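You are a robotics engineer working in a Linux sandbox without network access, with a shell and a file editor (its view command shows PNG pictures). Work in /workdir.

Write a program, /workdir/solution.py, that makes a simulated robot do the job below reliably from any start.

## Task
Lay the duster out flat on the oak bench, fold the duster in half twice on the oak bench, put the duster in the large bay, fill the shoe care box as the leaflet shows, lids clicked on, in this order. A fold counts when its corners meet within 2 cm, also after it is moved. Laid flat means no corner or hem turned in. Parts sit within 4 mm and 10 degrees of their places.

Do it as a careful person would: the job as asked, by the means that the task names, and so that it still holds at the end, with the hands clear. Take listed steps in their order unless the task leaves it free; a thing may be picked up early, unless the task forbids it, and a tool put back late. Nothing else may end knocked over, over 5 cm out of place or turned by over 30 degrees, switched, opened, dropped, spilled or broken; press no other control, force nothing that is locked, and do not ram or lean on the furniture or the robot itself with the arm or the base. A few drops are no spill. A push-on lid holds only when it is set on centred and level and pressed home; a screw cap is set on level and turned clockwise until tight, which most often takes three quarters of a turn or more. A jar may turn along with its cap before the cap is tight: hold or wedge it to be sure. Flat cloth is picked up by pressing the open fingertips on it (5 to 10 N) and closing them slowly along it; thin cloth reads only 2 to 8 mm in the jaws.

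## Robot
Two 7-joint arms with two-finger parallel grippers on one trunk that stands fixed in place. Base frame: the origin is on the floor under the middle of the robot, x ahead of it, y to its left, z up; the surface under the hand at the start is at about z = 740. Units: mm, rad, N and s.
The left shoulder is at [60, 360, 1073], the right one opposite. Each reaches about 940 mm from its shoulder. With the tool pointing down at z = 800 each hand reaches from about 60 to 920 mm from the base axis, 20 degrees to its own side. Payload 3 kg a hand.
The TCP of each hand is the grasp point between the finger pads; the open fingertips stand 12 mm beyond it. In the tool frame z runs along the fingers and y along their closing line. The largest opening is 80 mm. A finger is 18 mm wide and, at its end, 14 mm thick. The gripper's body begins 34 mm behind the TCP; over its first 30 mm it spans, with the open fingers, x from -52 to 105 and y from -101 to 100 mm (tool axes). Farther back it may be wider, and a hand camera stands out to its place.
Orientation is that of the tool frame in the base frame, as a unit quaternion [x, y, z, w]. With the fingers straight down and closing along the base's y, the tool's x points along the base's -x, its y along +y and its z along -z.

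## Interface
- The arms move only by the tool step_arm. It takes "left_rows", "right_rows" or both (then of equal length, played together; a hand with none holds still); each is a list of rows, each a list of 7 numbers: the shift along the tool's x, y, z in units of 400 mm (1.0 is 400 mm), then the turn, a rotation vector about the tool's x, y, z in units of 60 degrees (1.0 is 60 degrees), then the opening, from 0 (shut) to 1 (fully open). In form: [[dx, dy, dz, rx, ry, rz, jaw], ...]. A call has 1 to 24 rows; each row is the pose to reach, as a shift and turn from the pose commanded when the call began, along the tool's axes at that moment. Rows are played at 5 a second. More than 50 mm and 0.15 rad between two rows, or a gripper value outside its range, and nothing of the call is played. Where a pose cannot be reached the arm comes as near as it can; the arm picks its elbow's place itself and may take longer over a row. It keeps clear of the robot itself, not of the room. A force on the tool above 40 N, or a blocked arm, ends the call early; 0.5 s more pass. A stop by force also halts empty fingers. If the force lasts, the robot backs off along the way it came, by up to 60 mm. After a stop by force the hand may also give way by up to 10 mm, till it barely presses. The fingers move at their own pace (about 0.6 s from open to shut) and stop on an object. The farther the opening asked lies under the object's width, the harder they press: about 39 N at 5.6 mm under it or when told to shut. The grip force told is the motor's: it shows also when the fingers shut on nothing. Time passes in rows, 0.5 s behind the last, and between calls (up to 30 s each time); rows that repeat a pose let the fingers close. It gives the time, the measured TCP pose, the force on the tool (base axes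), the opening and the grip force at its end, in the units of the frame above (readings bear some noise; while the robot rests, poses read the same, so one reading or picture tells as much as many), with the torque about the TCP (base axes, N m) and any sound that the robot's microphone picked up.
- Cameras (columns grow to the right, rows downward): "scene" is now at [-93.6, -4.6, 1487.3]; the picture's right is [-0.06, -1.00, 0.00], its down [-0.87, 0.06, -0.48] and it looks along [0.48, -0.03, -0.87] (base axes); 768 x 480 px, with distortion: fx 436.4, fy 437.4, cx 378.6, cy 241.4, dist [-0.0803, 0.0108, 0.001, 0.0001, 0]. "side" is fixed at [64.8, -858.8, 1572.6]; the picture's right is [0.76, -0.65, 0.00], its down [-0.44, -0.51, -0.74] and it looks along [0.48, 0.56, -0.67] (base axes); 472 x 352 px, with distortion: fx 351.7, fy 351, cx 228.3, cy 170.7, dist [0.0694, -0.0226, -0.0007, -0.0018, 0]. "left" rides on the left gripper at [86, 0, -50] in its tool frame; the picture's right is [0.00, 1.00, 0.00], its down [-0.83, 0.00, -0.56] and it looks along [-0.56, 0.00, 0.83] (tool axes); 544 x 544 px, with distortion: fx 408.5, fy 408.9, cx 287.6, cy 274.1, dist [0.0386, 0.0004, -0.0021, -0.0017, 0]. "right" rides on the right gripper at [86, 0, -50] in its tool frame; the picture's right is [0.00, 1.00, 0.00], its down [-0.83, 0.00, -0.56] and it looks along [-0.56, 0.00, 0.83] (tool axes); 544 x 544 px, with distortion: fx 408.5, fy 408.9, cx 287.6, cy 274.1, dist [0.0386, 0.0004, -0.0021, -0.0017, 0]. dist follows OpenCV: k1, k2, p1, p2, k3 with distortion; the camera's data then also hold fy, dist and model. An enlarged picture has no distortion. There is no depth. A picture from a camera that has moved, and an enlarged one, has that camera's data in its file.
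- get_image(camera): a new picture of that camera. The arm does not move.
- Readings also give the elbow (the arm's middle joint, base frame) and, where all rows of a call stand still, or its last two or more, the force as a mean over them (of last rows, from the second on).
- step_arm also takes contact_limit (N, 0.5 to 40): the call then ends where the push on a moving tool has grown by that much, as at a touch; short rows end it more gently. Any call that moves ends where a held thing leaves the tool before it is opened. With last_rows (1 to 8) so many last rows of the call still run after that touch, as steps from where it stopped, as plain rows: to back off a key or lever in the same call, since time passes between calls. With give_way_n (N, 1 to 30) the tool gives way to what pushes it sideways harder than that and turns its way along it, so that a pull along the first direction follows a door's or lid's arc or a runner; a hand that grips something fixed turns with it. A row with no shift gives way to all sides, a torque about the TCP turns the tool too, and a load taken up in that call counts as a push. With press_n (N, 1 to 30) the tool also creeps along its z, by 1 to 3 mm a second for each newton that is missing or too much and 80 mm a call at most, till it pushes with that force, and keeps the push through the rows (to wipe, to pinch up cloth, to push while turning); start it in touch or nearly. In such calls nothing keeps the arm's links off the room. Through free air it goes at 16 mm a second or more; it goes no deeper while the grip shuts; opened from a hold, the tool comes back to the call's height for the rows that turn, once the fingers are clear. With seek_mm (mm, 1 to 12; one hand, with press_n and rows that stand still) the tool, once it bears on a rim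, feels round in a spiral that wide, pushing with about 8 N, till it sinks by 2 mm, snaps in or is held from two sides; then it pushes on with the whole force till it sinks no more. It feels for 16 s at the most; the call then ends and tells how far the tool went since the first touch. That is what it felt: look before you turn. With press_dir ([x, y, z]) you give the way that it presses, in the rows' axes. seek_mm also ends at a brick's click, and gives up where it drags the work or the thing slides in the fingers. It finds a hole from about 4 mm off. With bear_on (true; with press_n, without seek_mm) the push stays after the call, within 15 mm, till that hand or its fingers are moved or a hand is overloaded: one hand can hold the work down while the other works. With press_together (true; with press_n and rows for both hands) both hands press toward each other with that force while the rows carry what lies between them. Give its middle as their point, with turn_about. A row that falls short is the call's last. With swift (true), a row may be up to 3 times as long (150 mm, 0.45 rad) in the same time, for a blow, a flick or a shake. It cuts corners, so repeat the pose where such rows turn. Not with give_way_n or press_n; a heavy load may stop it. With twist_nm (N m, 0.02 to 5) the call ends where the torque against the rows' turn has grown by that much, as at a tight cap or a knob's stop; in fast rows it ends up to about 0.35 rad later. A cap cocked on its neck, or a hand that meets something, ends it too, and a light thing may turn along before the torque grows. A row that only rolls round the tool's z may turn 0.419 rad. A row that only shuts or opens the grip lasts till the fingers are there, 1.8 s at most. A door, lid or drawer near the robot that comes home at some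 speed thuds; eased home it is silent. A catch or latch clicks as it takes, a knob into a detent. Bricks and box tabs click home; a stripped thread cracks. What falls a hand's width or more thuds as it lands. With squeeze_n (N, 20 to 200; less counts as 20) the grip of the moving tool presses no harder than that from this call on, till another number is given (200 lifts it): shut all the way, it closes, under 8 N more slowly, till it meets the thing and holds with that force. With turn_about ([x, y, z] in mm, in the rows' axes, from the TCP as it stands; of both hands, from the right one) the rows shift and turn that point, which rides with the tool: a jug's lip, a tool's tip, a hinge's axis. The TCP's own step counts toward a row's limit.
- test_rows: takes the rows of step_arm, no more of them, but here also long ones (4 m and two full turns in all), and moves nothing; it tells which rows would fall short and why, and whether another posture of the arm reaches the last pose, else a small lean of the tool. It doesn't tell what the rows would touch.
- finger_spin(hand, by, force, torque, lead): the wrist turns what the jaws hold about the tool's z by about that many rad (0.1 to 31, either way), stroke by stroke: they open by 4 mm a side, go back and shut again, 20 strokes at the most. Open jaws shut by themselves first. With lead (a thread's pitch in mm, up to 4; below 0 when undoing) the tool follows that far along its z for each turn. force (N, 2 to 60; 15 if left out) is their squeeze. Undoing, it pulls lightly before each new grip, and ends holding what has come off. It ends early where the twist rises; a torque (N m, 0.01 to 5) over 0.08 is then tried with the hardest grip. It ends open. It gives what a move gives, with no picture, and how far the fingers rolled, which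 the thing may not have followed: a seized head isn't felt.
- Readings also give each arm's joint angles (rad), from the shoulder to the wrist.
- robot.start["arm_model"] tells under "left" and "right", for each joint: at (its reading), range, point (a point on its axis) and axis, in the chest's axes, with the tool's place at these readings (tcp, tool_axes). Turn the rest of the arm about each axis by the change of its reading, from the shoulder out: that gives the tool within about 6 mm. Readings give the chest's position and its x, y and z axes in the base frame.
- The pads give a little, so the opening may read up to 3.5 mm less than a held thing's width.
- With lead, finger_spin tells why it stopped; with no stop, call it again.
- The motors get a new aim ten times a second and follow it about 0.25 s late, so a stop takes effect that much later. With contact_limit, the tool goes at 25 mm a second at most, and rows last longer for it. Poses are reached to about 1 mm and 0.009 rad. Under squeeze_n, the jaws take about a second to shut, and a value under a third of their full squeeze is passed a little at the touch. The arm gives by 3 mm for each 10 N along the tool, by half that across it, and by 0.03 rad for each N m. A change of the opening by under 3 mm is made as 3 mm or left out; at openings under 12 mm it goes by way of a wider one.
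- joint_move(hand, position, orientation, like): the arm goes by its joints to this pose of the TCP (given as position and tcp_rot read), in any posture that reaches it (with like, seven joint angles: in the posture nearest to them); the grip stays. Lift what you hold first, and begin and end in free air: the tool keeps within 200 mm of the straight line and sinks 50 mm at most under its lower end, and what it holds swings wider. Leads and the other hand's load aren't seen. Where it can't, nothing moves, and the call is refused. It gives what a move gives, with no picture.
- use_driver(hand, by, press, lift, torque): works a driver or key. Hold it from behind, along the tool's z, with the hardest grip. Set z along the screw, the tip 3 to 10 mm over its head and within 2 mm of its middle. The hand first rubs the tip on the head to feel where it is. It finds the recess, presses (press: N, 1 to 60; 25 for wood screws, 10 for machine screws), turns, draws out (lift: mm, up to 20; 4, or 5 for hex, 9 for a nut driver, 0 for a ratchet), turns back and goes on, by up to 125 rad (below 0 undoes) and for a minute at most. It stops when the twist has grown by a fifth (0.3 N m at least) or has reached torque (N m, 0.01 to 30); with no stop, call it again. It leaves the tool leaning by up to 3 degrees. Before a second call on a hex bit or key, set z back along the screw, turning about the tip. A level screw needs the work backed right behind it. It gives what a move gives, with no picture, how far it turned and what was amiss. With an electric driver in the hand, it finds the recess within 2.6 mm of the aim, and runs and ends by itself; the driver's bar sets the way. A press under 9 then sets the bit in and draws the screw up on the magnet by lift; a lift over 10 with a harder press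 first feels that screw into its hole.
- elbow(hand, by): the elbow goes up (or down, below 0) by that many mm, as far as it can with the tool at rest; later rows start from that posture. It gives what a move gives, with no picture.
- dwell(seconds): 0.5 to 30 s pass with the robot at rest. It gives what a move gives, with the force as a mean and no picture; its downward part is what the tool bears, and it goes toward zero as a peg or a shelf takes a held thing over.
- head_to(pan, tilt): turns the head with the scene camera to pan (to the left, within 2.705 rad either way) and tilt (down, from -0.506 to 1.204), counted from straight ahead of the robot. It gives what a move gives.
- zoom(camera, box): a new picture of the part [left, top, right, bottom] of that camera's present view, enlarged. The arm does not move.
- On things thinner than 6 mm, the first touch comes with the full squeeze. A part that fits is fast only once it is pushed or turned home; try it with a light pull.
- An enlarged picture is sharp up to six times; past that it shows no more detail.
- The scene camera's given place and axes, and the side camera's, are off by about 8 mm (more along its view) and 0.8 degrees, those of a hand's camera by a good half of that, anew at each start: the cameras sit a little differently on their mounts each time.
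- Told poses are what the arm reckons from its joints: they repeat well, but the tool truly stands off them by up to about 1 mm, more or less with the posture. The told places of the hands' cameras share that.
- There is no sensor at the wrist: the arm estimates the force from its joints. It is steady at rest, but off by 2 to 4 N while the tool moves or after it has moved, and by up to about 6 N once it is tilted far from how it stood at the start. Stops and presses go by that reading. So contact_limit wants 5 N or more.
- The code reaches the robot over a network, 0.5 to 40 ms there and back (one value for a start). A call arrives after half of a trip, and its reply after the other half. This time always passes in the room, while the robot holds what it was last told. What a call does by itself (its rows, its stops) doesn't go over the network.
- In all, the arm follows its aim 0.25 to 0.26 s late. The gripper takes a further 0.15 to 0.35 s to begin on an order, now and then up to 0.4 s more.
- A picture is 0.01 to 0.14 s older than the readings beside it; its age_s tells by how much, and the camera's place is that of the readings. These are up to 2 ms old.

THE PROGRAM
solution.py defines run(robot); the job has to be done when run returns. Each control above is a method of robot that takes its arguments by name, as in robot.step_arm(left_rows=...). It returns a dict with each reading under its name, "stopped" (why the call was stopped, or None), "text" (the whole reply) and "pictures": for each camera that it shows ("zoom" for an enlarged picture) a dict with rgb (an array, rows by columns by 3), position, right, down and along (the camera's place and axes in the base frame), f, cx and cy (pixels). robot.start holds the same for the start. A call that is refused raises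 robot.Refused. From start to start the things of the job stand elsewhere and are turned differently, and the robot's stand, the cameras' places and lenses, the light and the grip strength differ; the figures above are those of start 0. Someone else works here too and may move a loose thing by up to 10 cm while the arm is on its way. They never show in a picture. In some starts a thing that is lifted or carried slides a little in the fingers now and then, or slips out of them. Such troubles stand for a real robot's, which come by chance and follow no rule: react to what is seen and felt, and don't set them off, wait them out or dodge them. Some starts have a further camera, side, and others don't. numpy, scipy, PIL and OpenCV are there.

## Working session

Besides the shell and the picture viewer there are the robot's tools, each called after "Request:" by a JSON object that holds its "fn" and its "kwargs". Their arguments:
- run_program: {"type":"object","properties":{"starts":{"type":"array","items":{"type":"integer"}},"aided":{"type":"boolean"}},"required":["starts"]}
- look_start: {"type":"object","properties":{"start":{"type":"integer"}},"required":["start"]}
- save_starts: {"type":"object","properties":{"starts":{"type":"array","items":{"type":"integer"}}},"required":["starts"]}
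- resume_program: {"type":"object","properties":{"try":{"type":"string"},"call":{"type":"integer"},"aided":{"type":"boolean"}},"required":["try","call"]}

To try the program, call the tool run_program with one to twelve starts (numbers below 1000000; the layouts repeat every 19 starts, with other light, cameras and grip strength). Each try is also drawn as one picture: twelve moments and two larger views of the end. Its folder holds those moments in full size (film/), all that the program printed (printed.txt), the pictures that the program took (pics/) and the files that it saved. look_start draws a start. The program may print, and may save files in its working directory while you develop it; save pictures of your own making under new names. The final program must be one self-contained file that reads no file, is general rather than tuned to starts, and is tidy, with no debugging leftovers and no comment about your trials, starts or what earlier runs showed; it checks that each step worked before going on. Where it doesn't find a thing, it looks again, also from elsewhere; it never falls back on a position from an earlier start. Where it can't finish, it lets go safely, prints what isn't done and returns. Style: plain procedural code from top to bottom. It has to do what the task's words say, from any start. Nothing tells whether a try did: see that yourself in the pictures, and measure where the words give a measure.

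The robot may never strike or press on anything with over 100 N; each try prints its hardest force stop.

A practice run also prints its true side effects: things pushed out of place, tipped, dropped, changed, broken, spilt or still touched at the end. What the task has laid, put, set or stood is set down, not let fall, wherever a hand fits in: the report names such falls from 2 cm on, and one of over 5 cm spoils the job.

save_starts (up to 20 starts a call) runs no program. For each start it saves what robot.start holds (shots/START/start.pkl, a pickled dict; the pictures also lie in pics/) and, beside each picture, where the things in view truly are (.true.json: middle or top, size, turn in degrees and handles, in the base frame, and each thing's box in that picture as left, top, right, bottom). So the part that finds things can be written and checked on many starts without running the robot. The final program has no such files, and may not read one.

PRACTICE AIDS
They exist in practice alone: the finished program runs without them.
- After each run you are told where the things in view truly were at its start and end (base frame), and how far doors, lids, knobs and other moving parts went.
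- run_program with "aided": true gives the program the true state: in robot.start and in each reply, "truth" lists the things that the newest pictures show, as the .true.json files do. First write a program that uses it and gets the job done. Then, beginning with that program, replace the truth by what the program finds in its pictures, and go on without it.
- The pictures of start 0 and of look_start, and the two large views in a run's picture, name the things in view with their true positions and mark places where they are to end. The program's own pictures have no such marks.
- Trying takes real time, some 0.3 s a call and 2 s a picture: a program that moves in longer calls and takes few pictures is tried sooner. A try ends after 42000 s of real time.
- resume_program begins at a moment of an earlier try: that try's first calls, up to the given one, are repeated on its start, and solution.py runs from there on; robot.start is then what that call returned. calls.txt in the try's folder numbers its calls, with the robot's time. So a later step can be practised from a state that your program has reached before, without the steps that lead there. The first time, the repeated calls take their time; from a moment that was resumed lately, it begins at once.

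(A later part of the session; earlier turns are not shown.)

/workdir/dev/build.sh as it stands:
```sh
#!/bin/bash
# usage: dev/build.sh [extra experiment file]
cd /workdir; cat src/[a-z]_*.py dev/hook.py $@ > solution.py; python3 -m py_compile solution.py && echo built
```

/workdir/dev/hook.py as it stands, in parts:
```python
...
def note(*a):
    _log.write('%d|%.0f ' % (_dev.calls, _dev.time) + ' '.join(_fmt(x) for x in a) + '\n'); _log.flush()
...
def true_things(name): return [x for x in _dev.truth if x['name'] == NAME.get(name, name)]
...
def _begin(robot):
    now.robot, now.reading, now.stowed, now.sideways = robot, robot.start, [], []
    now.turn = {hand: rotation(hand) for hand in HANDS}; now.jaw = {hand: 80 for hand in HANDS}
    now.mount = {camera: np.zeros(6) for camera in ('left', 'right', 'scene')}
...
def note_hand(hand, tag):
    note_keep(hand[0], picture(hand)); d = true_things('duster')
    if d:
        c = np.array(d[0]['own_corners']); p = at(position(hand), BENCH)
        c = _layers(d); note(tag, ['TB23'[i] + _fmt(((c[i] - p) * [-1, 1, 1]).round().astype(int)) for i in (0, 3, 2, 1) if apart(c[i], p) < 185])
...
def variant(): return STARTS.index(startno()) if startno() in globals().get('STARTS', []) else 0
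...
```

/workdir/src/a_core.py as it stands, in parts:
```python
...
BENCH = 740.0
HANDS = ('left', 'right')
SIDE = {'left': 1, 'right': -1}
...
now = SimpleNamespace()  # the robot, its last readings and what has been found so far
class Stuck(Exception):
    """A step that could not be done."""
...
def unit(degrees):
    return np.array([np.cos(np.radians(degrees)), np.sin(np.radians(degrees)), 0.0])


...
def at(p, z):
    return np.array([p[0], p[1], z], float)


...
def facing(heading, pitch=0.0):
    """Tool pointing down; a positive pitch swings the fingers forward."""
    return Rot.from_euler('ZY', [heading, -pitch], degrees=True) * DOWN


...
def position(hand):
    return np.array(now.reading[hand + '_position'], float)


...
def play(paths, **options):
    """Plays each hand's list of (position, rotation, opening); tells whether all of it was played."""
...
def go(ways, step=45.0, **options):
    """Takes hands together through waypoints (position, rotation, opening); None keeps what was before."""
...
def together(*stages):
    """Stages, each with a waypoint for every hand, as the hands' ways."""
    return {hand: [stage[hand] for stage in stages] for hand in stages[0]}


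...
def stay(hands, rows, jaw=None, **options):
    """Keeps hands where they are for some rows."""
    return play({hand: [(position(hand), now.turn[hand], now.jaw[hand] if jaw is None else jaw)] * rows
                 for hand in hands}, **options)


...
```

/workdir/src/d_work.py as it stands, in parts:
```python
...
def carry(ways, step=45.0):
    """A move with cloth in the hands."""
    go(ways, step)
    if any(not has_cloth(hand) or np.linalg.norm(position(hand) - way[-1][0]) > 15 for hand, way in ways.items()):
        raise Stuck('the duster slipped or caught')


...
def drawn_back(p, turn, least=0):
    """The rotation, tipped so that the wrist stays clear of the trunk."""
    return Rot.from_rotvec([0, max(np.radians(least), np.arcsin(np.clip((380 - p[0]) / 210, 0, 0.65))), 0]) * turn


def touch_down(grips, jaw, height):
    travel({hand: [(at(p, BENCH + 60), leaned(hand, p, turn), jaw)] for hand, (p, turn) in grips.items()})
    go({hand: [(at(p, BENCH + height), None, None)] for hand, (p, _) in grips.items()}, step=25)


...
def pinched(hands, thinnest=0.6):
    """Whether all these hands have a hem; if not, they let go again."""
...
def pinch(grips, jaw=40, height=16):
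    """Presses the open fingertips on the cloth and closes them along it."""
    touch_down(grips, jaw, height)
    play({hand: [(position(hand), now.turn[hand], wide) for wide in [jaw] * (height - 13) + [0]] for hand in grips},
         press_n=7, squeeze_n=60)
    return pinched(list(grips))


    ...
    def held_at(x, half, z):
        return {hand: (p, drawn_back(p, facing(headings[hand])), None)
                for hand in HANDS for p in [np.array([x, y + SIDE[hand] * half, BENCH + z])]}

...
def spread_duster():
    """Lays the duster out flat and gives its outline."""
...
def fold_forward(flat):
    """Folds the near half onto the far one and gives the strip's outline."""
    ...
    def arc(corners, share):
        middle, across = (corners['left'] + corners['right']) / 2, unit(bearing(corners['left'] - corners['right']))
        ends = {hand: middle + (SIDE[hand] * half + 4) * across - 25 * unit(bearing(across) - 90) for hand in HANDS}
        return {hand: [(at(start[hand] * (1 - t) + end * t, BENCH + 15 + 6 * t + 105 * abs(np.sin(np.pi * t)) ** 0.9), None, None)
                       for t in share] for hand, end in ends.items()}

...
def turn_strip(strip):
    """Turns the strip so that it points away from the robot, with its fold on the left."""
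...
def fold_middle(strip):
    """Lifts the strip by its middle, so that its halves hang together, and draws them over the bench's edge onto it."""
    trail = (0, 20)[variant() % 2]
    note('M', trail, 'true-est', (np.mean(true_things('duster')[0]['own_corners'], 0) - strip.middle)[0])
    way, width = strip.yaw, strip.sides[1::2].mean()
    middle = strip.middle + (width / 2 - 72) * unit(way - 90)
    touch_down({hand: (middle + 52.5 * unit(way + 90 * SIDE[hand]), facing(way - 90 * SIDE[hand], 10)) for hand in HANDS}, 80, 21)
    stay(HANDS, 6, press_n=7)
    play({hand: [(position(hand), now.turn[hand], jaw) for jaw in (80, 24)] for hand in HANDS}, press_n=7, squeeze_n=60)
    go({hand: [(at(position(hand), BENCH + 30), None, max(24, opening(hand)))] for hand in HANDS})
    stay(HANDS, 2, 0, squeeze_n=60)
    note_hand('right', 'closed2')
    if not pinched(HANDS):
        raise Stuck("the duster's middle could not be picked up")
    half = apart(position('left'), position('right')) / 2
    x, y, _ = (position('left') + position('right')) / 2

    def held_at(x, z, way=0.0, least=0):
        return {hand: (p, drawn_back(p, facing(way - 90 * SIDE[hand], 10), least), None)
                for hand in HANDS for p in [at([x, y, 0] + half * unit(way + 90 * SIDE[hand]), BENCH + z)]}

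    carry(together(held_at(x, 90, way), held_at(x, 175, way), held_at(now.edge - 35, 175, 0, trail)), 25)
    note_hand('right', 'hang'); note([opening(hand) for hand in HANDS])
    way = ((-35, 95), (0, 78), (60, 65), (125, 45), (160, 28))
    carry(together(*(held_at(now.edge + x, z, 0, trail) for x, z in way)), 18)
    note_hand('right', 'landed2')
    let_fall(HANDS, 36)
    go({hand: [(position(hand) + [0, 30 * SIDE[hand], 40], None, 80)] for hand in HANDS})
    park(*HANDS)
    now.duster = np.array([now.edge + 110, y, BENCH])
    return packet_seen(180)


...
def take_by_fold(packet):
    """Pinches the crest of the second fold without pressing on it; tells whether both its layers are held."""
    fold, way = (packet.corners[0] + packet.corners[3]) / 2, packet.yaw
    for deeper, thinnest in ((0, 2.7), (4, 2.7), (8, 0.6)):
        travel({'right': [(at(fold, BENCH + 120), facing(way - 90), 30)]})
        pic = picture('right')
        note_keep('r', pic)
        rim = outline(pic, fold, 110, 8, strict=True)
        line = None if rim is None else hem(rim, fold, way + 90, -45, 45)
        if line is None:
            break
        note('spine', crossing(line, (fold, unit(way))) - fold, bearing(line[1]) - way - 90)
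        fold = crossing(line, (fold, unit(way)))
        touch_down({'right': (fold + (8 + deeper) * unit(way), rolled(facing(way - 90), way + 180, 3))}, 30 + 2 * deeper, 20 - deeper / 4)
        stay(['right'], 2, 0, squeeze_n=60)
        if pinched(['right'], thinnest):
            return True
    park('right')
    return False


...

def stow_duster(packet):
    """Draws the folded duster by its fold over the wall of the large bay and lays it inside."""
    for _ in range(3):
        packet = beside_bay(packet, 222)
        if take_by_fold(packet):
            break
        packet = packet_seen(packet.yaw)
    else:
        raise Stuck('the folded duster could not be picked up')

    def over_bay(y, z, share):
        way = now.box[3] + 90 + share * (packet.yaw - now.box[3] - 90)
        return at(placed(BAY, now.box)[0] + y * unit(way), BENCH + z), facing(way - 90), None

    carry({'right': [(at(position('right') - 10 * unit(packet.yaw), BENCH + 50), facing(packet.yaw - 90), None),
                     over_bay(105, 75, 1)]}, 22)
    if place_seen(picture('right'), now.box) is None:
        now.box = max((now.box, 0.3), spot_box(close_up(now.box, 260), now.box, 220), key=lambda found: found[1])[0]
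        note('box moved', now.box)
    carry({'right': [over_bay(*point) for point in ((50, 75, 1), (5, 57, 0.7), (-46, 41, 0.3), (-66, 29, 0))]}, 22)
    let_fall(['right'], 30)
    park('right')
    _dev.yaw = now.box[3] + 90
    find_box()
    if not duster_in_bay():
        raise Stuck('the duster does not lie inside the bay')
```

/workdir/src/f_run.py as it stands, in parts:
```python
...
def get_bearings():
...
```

View /workdir/tmp/m.png

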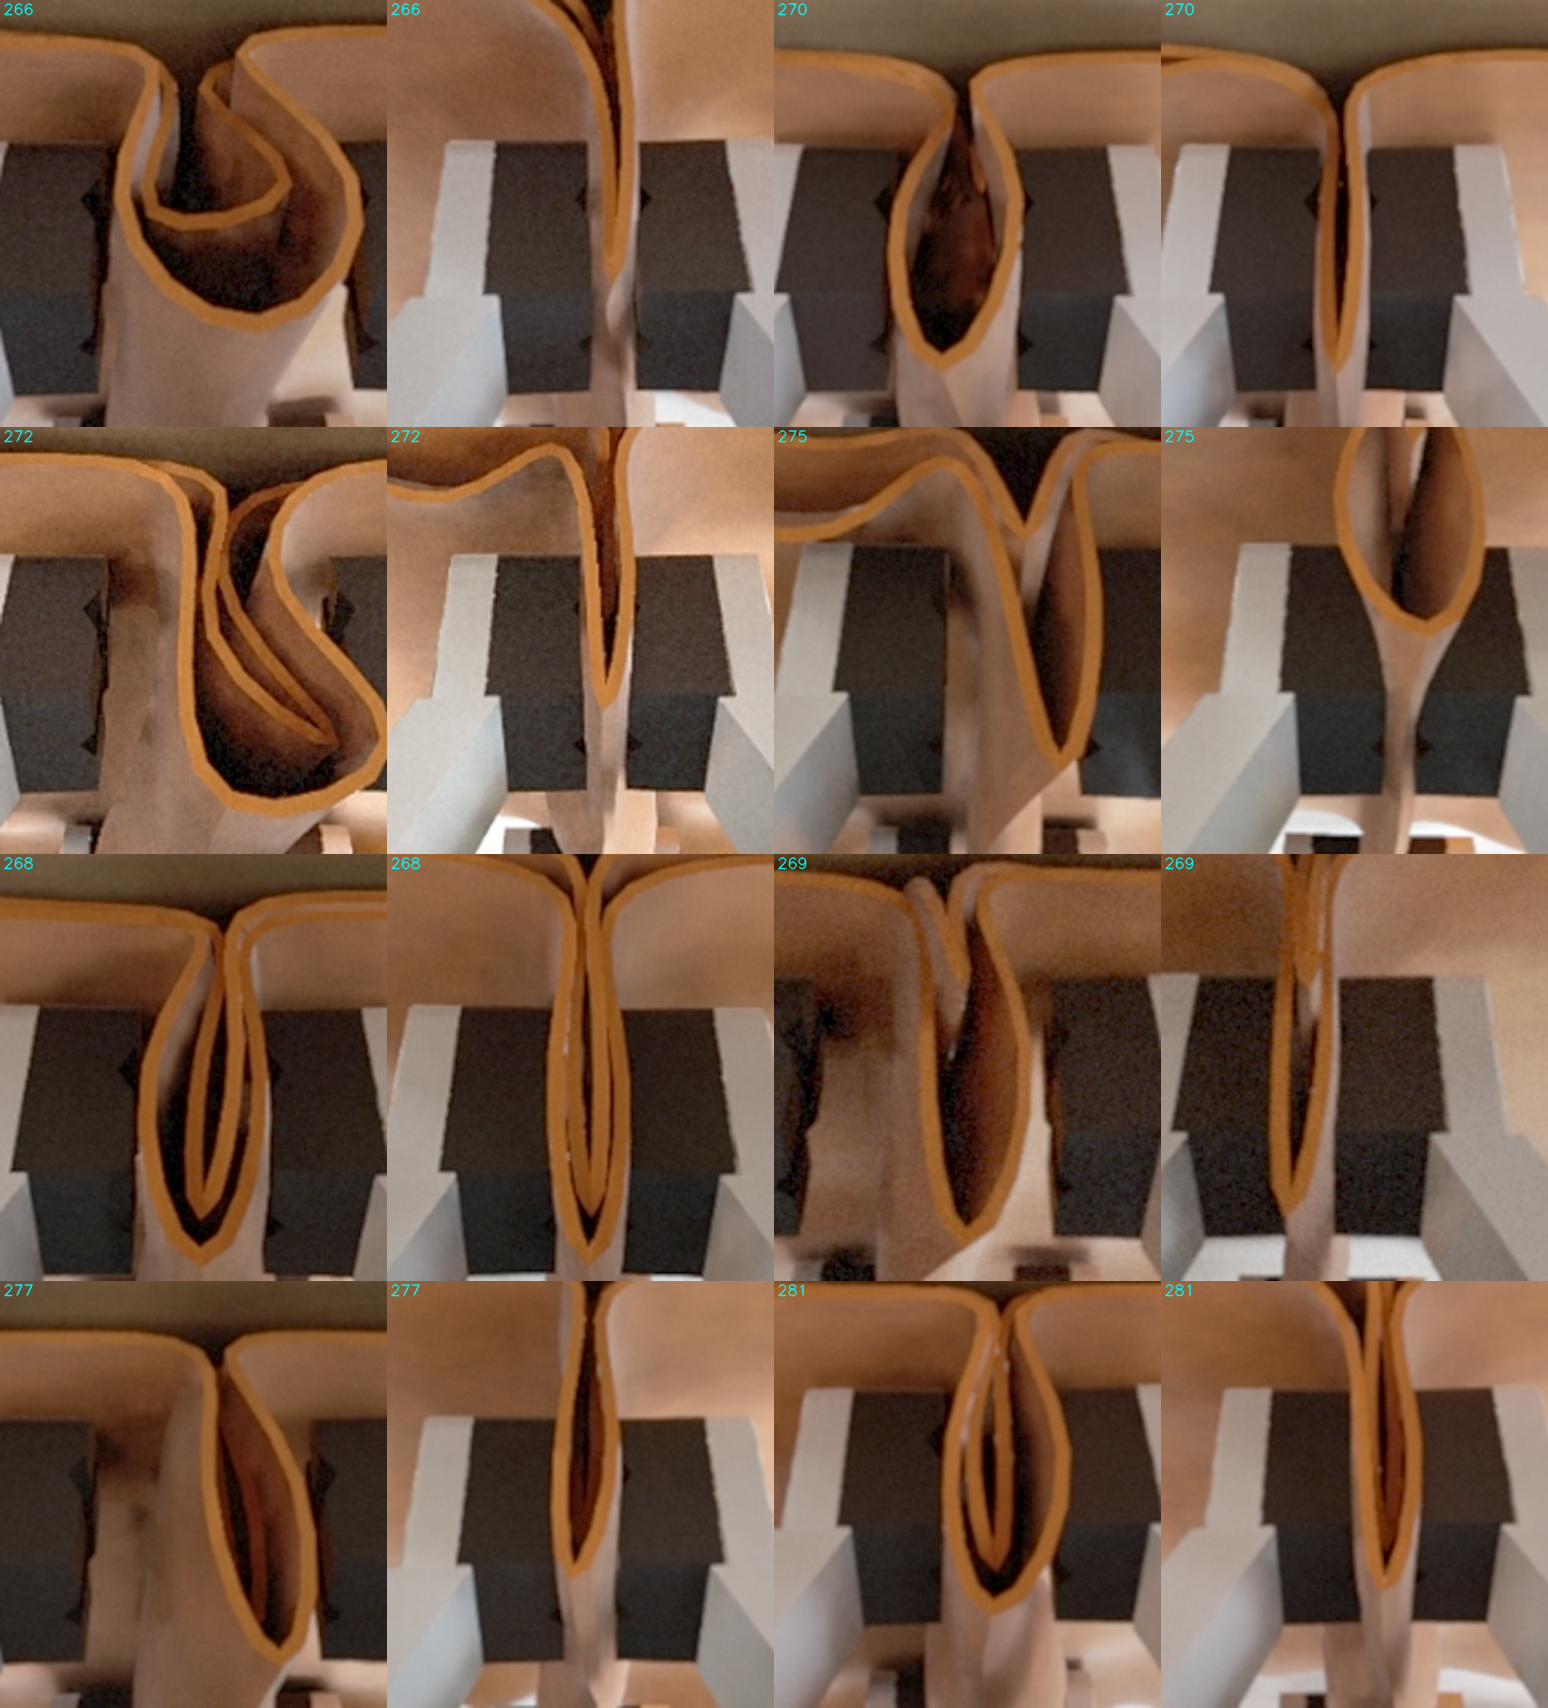

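```bash
cd /workdir; grep -h "TEXT" runs/058_start297/log.txt | tail -2 | cut -c1-400; grep -B3 -A3 "TEXT stopped" runs/058_start290/log.txt | cut -c1-160 | head -20; grep "OPEN" runs/058_start290/log.txt | cut -c1-140
python3 - <<'E'
s = open('src/d_work.py').read()
a, b = s.index("    trail = (0, 20)"), s.index("    if not pinched(HANDS):\n        raise Stuck(\"the duster's middle")
s = s[:a] + '''    trail, kind = 8, variant() % 3
    note('M', kind, 'true-est', (np.mean(true_things('duster')[0]['own_corners'], 0) - strip.middle)[0])
    way, width = strip.yaw, strip.sides[1::2].mean()
    middle = strip.middle + (width / 2 - 72) * unit(way - 90)
    grips = {hand: (middle + 52.5 * unit(way + 90 * SIDE[hand]), facing(way - 90 * SIDE[hand], 10)) for hand in HANDS}

    def narrow(jaws, **options):
        play({hand: [(position(hand), now.turn[hand], jaw) for jaw in jaws] for hand in HANDS}, squeeze_n=60, **options)

    wide = 80
    if kind == 2:
        touch_down(grips, 38, 21)
        stay(HANDS, 6, press_n=7)
        narrow((38, 34, 30, 26), press_n=7)
        note_hand('right', 'closed0')
        wide = 68
        go({hand: [(at(p, BENCH + 24), None, 26), (None, None, wide), (None, None, wide), (None, None, wide), (at(p, BENCH + 20), None, wide)] for hand, (p, _) in grips.items()})
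    else:
        touch_down(grips, 80, 21)
    stay(HANDS, 6, press_n=7)
    narrow(range(wide, 51, -4), press_n=7)
    note_hand('right', 'closed1')
    if kind == 0:
        narrow(range(52, 23, -4), press_n=7)
    go({hand: [(at(position(hand), BENCH + 23), None, None)] for hand in HANDS})
    narrow([*range(int(now.jaw['left']), 15, -5), 0, 0])
    note_hand('right', 'closed2')
''' + s[b:]
s = s.replace("    def held_at(x, z, way=0.0, least=0):\n        return {hand: (p, drawn_back(p, facing(way - 90 * SIDE[hand], 10), least), None)\n                for hand in HANDS for p in [at([x, y, 0] + half * unit(way + 90 * SIDE[hand]), BENCH + z)]}\n\n    carry(together(held_at(x, 90, way), held_at(x, 175, way), held_at(now.edge - 35, 175, 0, trail)), 25)",
"    def held_at(x, y, z, way=0.0, least=0):\n        return {hand: (p, drawn_back(p, facing(way - 90 * SIDE[hand], 10), least), None)\n                for hand in HANDS for p in [at([x, y, 0] + half * unit(way + 90 * SIDE[hand]), BENCH + z)]}\n\n    lane = max(y, -75)\n    carry(together(held_at(x, y, 90, way), held_at(x, y, 175, way), held_at(now.edge - 35, lane, 175, 0, trail)), 25)")
s = s.replace("held_at(now.edge + x, z, 0, trail)", "held_at(now.edge + x, lane, z, 0, trail)").replace("now.edge + 110, y, BENCH])", "now.edge + 110, lane, BENCH])")
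s = s.replace("(SIDE[hand] * half + 4) * across", "(SIDE[hand] * half + 1) * across")
s = s.replace("((0, 2.7), (4, 2.7), (8, 0.6))", "((0, 2.7), (3, 2.7), (6, 0.6))").replace("30 + 2 * deeper, 20 - deeper / 4)", "30 + 2 * deeper, 20 - deeper * 0.7)")
s = s.replace("def stow_duster(packet):\n    \"\"\"Draws the folded duster by its fold over the wall of the large bay and lays it inside.\"\"\"\n    for _ in range(3):", "def stow_duster(packet):\n    \"\"\"Draws the folded duster by its fold over the wall of the large bay and lays it inside.\"\"\"\n    for _ in range(1):")
open('src/d_work.py', 'w').write(s)
E
cat > dev/y1.py <<'E'
STARTS = [304, 305, 306, 307, 308, 309, 310, 311, 313, 315, 316, 319]
def main(robot):
    try:
        _begin(robot); get_bearings()
        stow_duster(fold_middle(turn_strip(fold_forward(spread_duster()))))
    except Stuck as e: note('PRINT Stopped', e)
E
dev/build.sh dev/y1.py; N=2 P=0.0 python3 dev/stub.py 049_start133 304 305 306 2>&1 | tail -12
```

```text
96|152   TEXT left hand out of reach, approached as far as the arm can: row 16 (row 16: the arm would meet the other arm; short by 10.0 mm and 0.052 rad)
123|186 corner left [333.4,194.1,742.0] true-est [c3[7,-5,-1]]
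124|186 corner right [331.2,-100.9,742.0] true-est [c0[2,-1,-1]]
127|191 pinched [[left,[346.2,178.3,753.8],2.5],[right,[343.2,-84.8,753.5],2.2]]
128|191   TEXT stopped in row 1 (left hand): the force on the tool passed its limit at 40 N (the readings are from after the stop); the commanded pose is now th
131|195 corner left [610.3,184.5,742.0] true-est [c2[1,4,11]]
131|195 guess left [-1.0,8.5,0.00]
132|195 corner right [608.2,-93.6,742.0] true-est [c1[-1,-1,-1]]
57|89 OPEN 0.79 [[620,179,774],[487,137,741],[339,-48,746],[627,-99,741]] None
57|89 OPEN 0.79 [[620,179,774],[487,137,741],[339,-48,746],[627,-99,741]] None
89|135 OPEN 0.81 [[354,105,748],[331,-61,741],[615,-85,752],[622,141,762]] [[287,253,295,231],15,-3]
89|135 OPEN 0.81 [[354,105,748],[331,-61,741],[615,-85,752],[622,141,762]] [[285,250,293,225],14,-3]
121|182 OPEN 0.98 [[333,-102,741],[623,-94,741],[625,187,753],[340,189,741]] [[294,293,295,297],8,0]
built
304 ok 151.6 121
113|144 place 118 score 0.36 moved [-0.88,0.88,0.00,-0.57] true-est [0.45,0.57]
121|152 END real 15.6

305 ok 150.7 120
112|143 place 118 score 0.36 moved [-0.88,0.88,0.00,-0.57] true-est [0.45,0.57]
120|151 END real 14.2

306 ok 154.6 124
116|146 place 118 score 0.36 moved [-0.88,0.88,0.00,-0.57] true-est [0.45,0.57]
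124|155 END real 13.4
```

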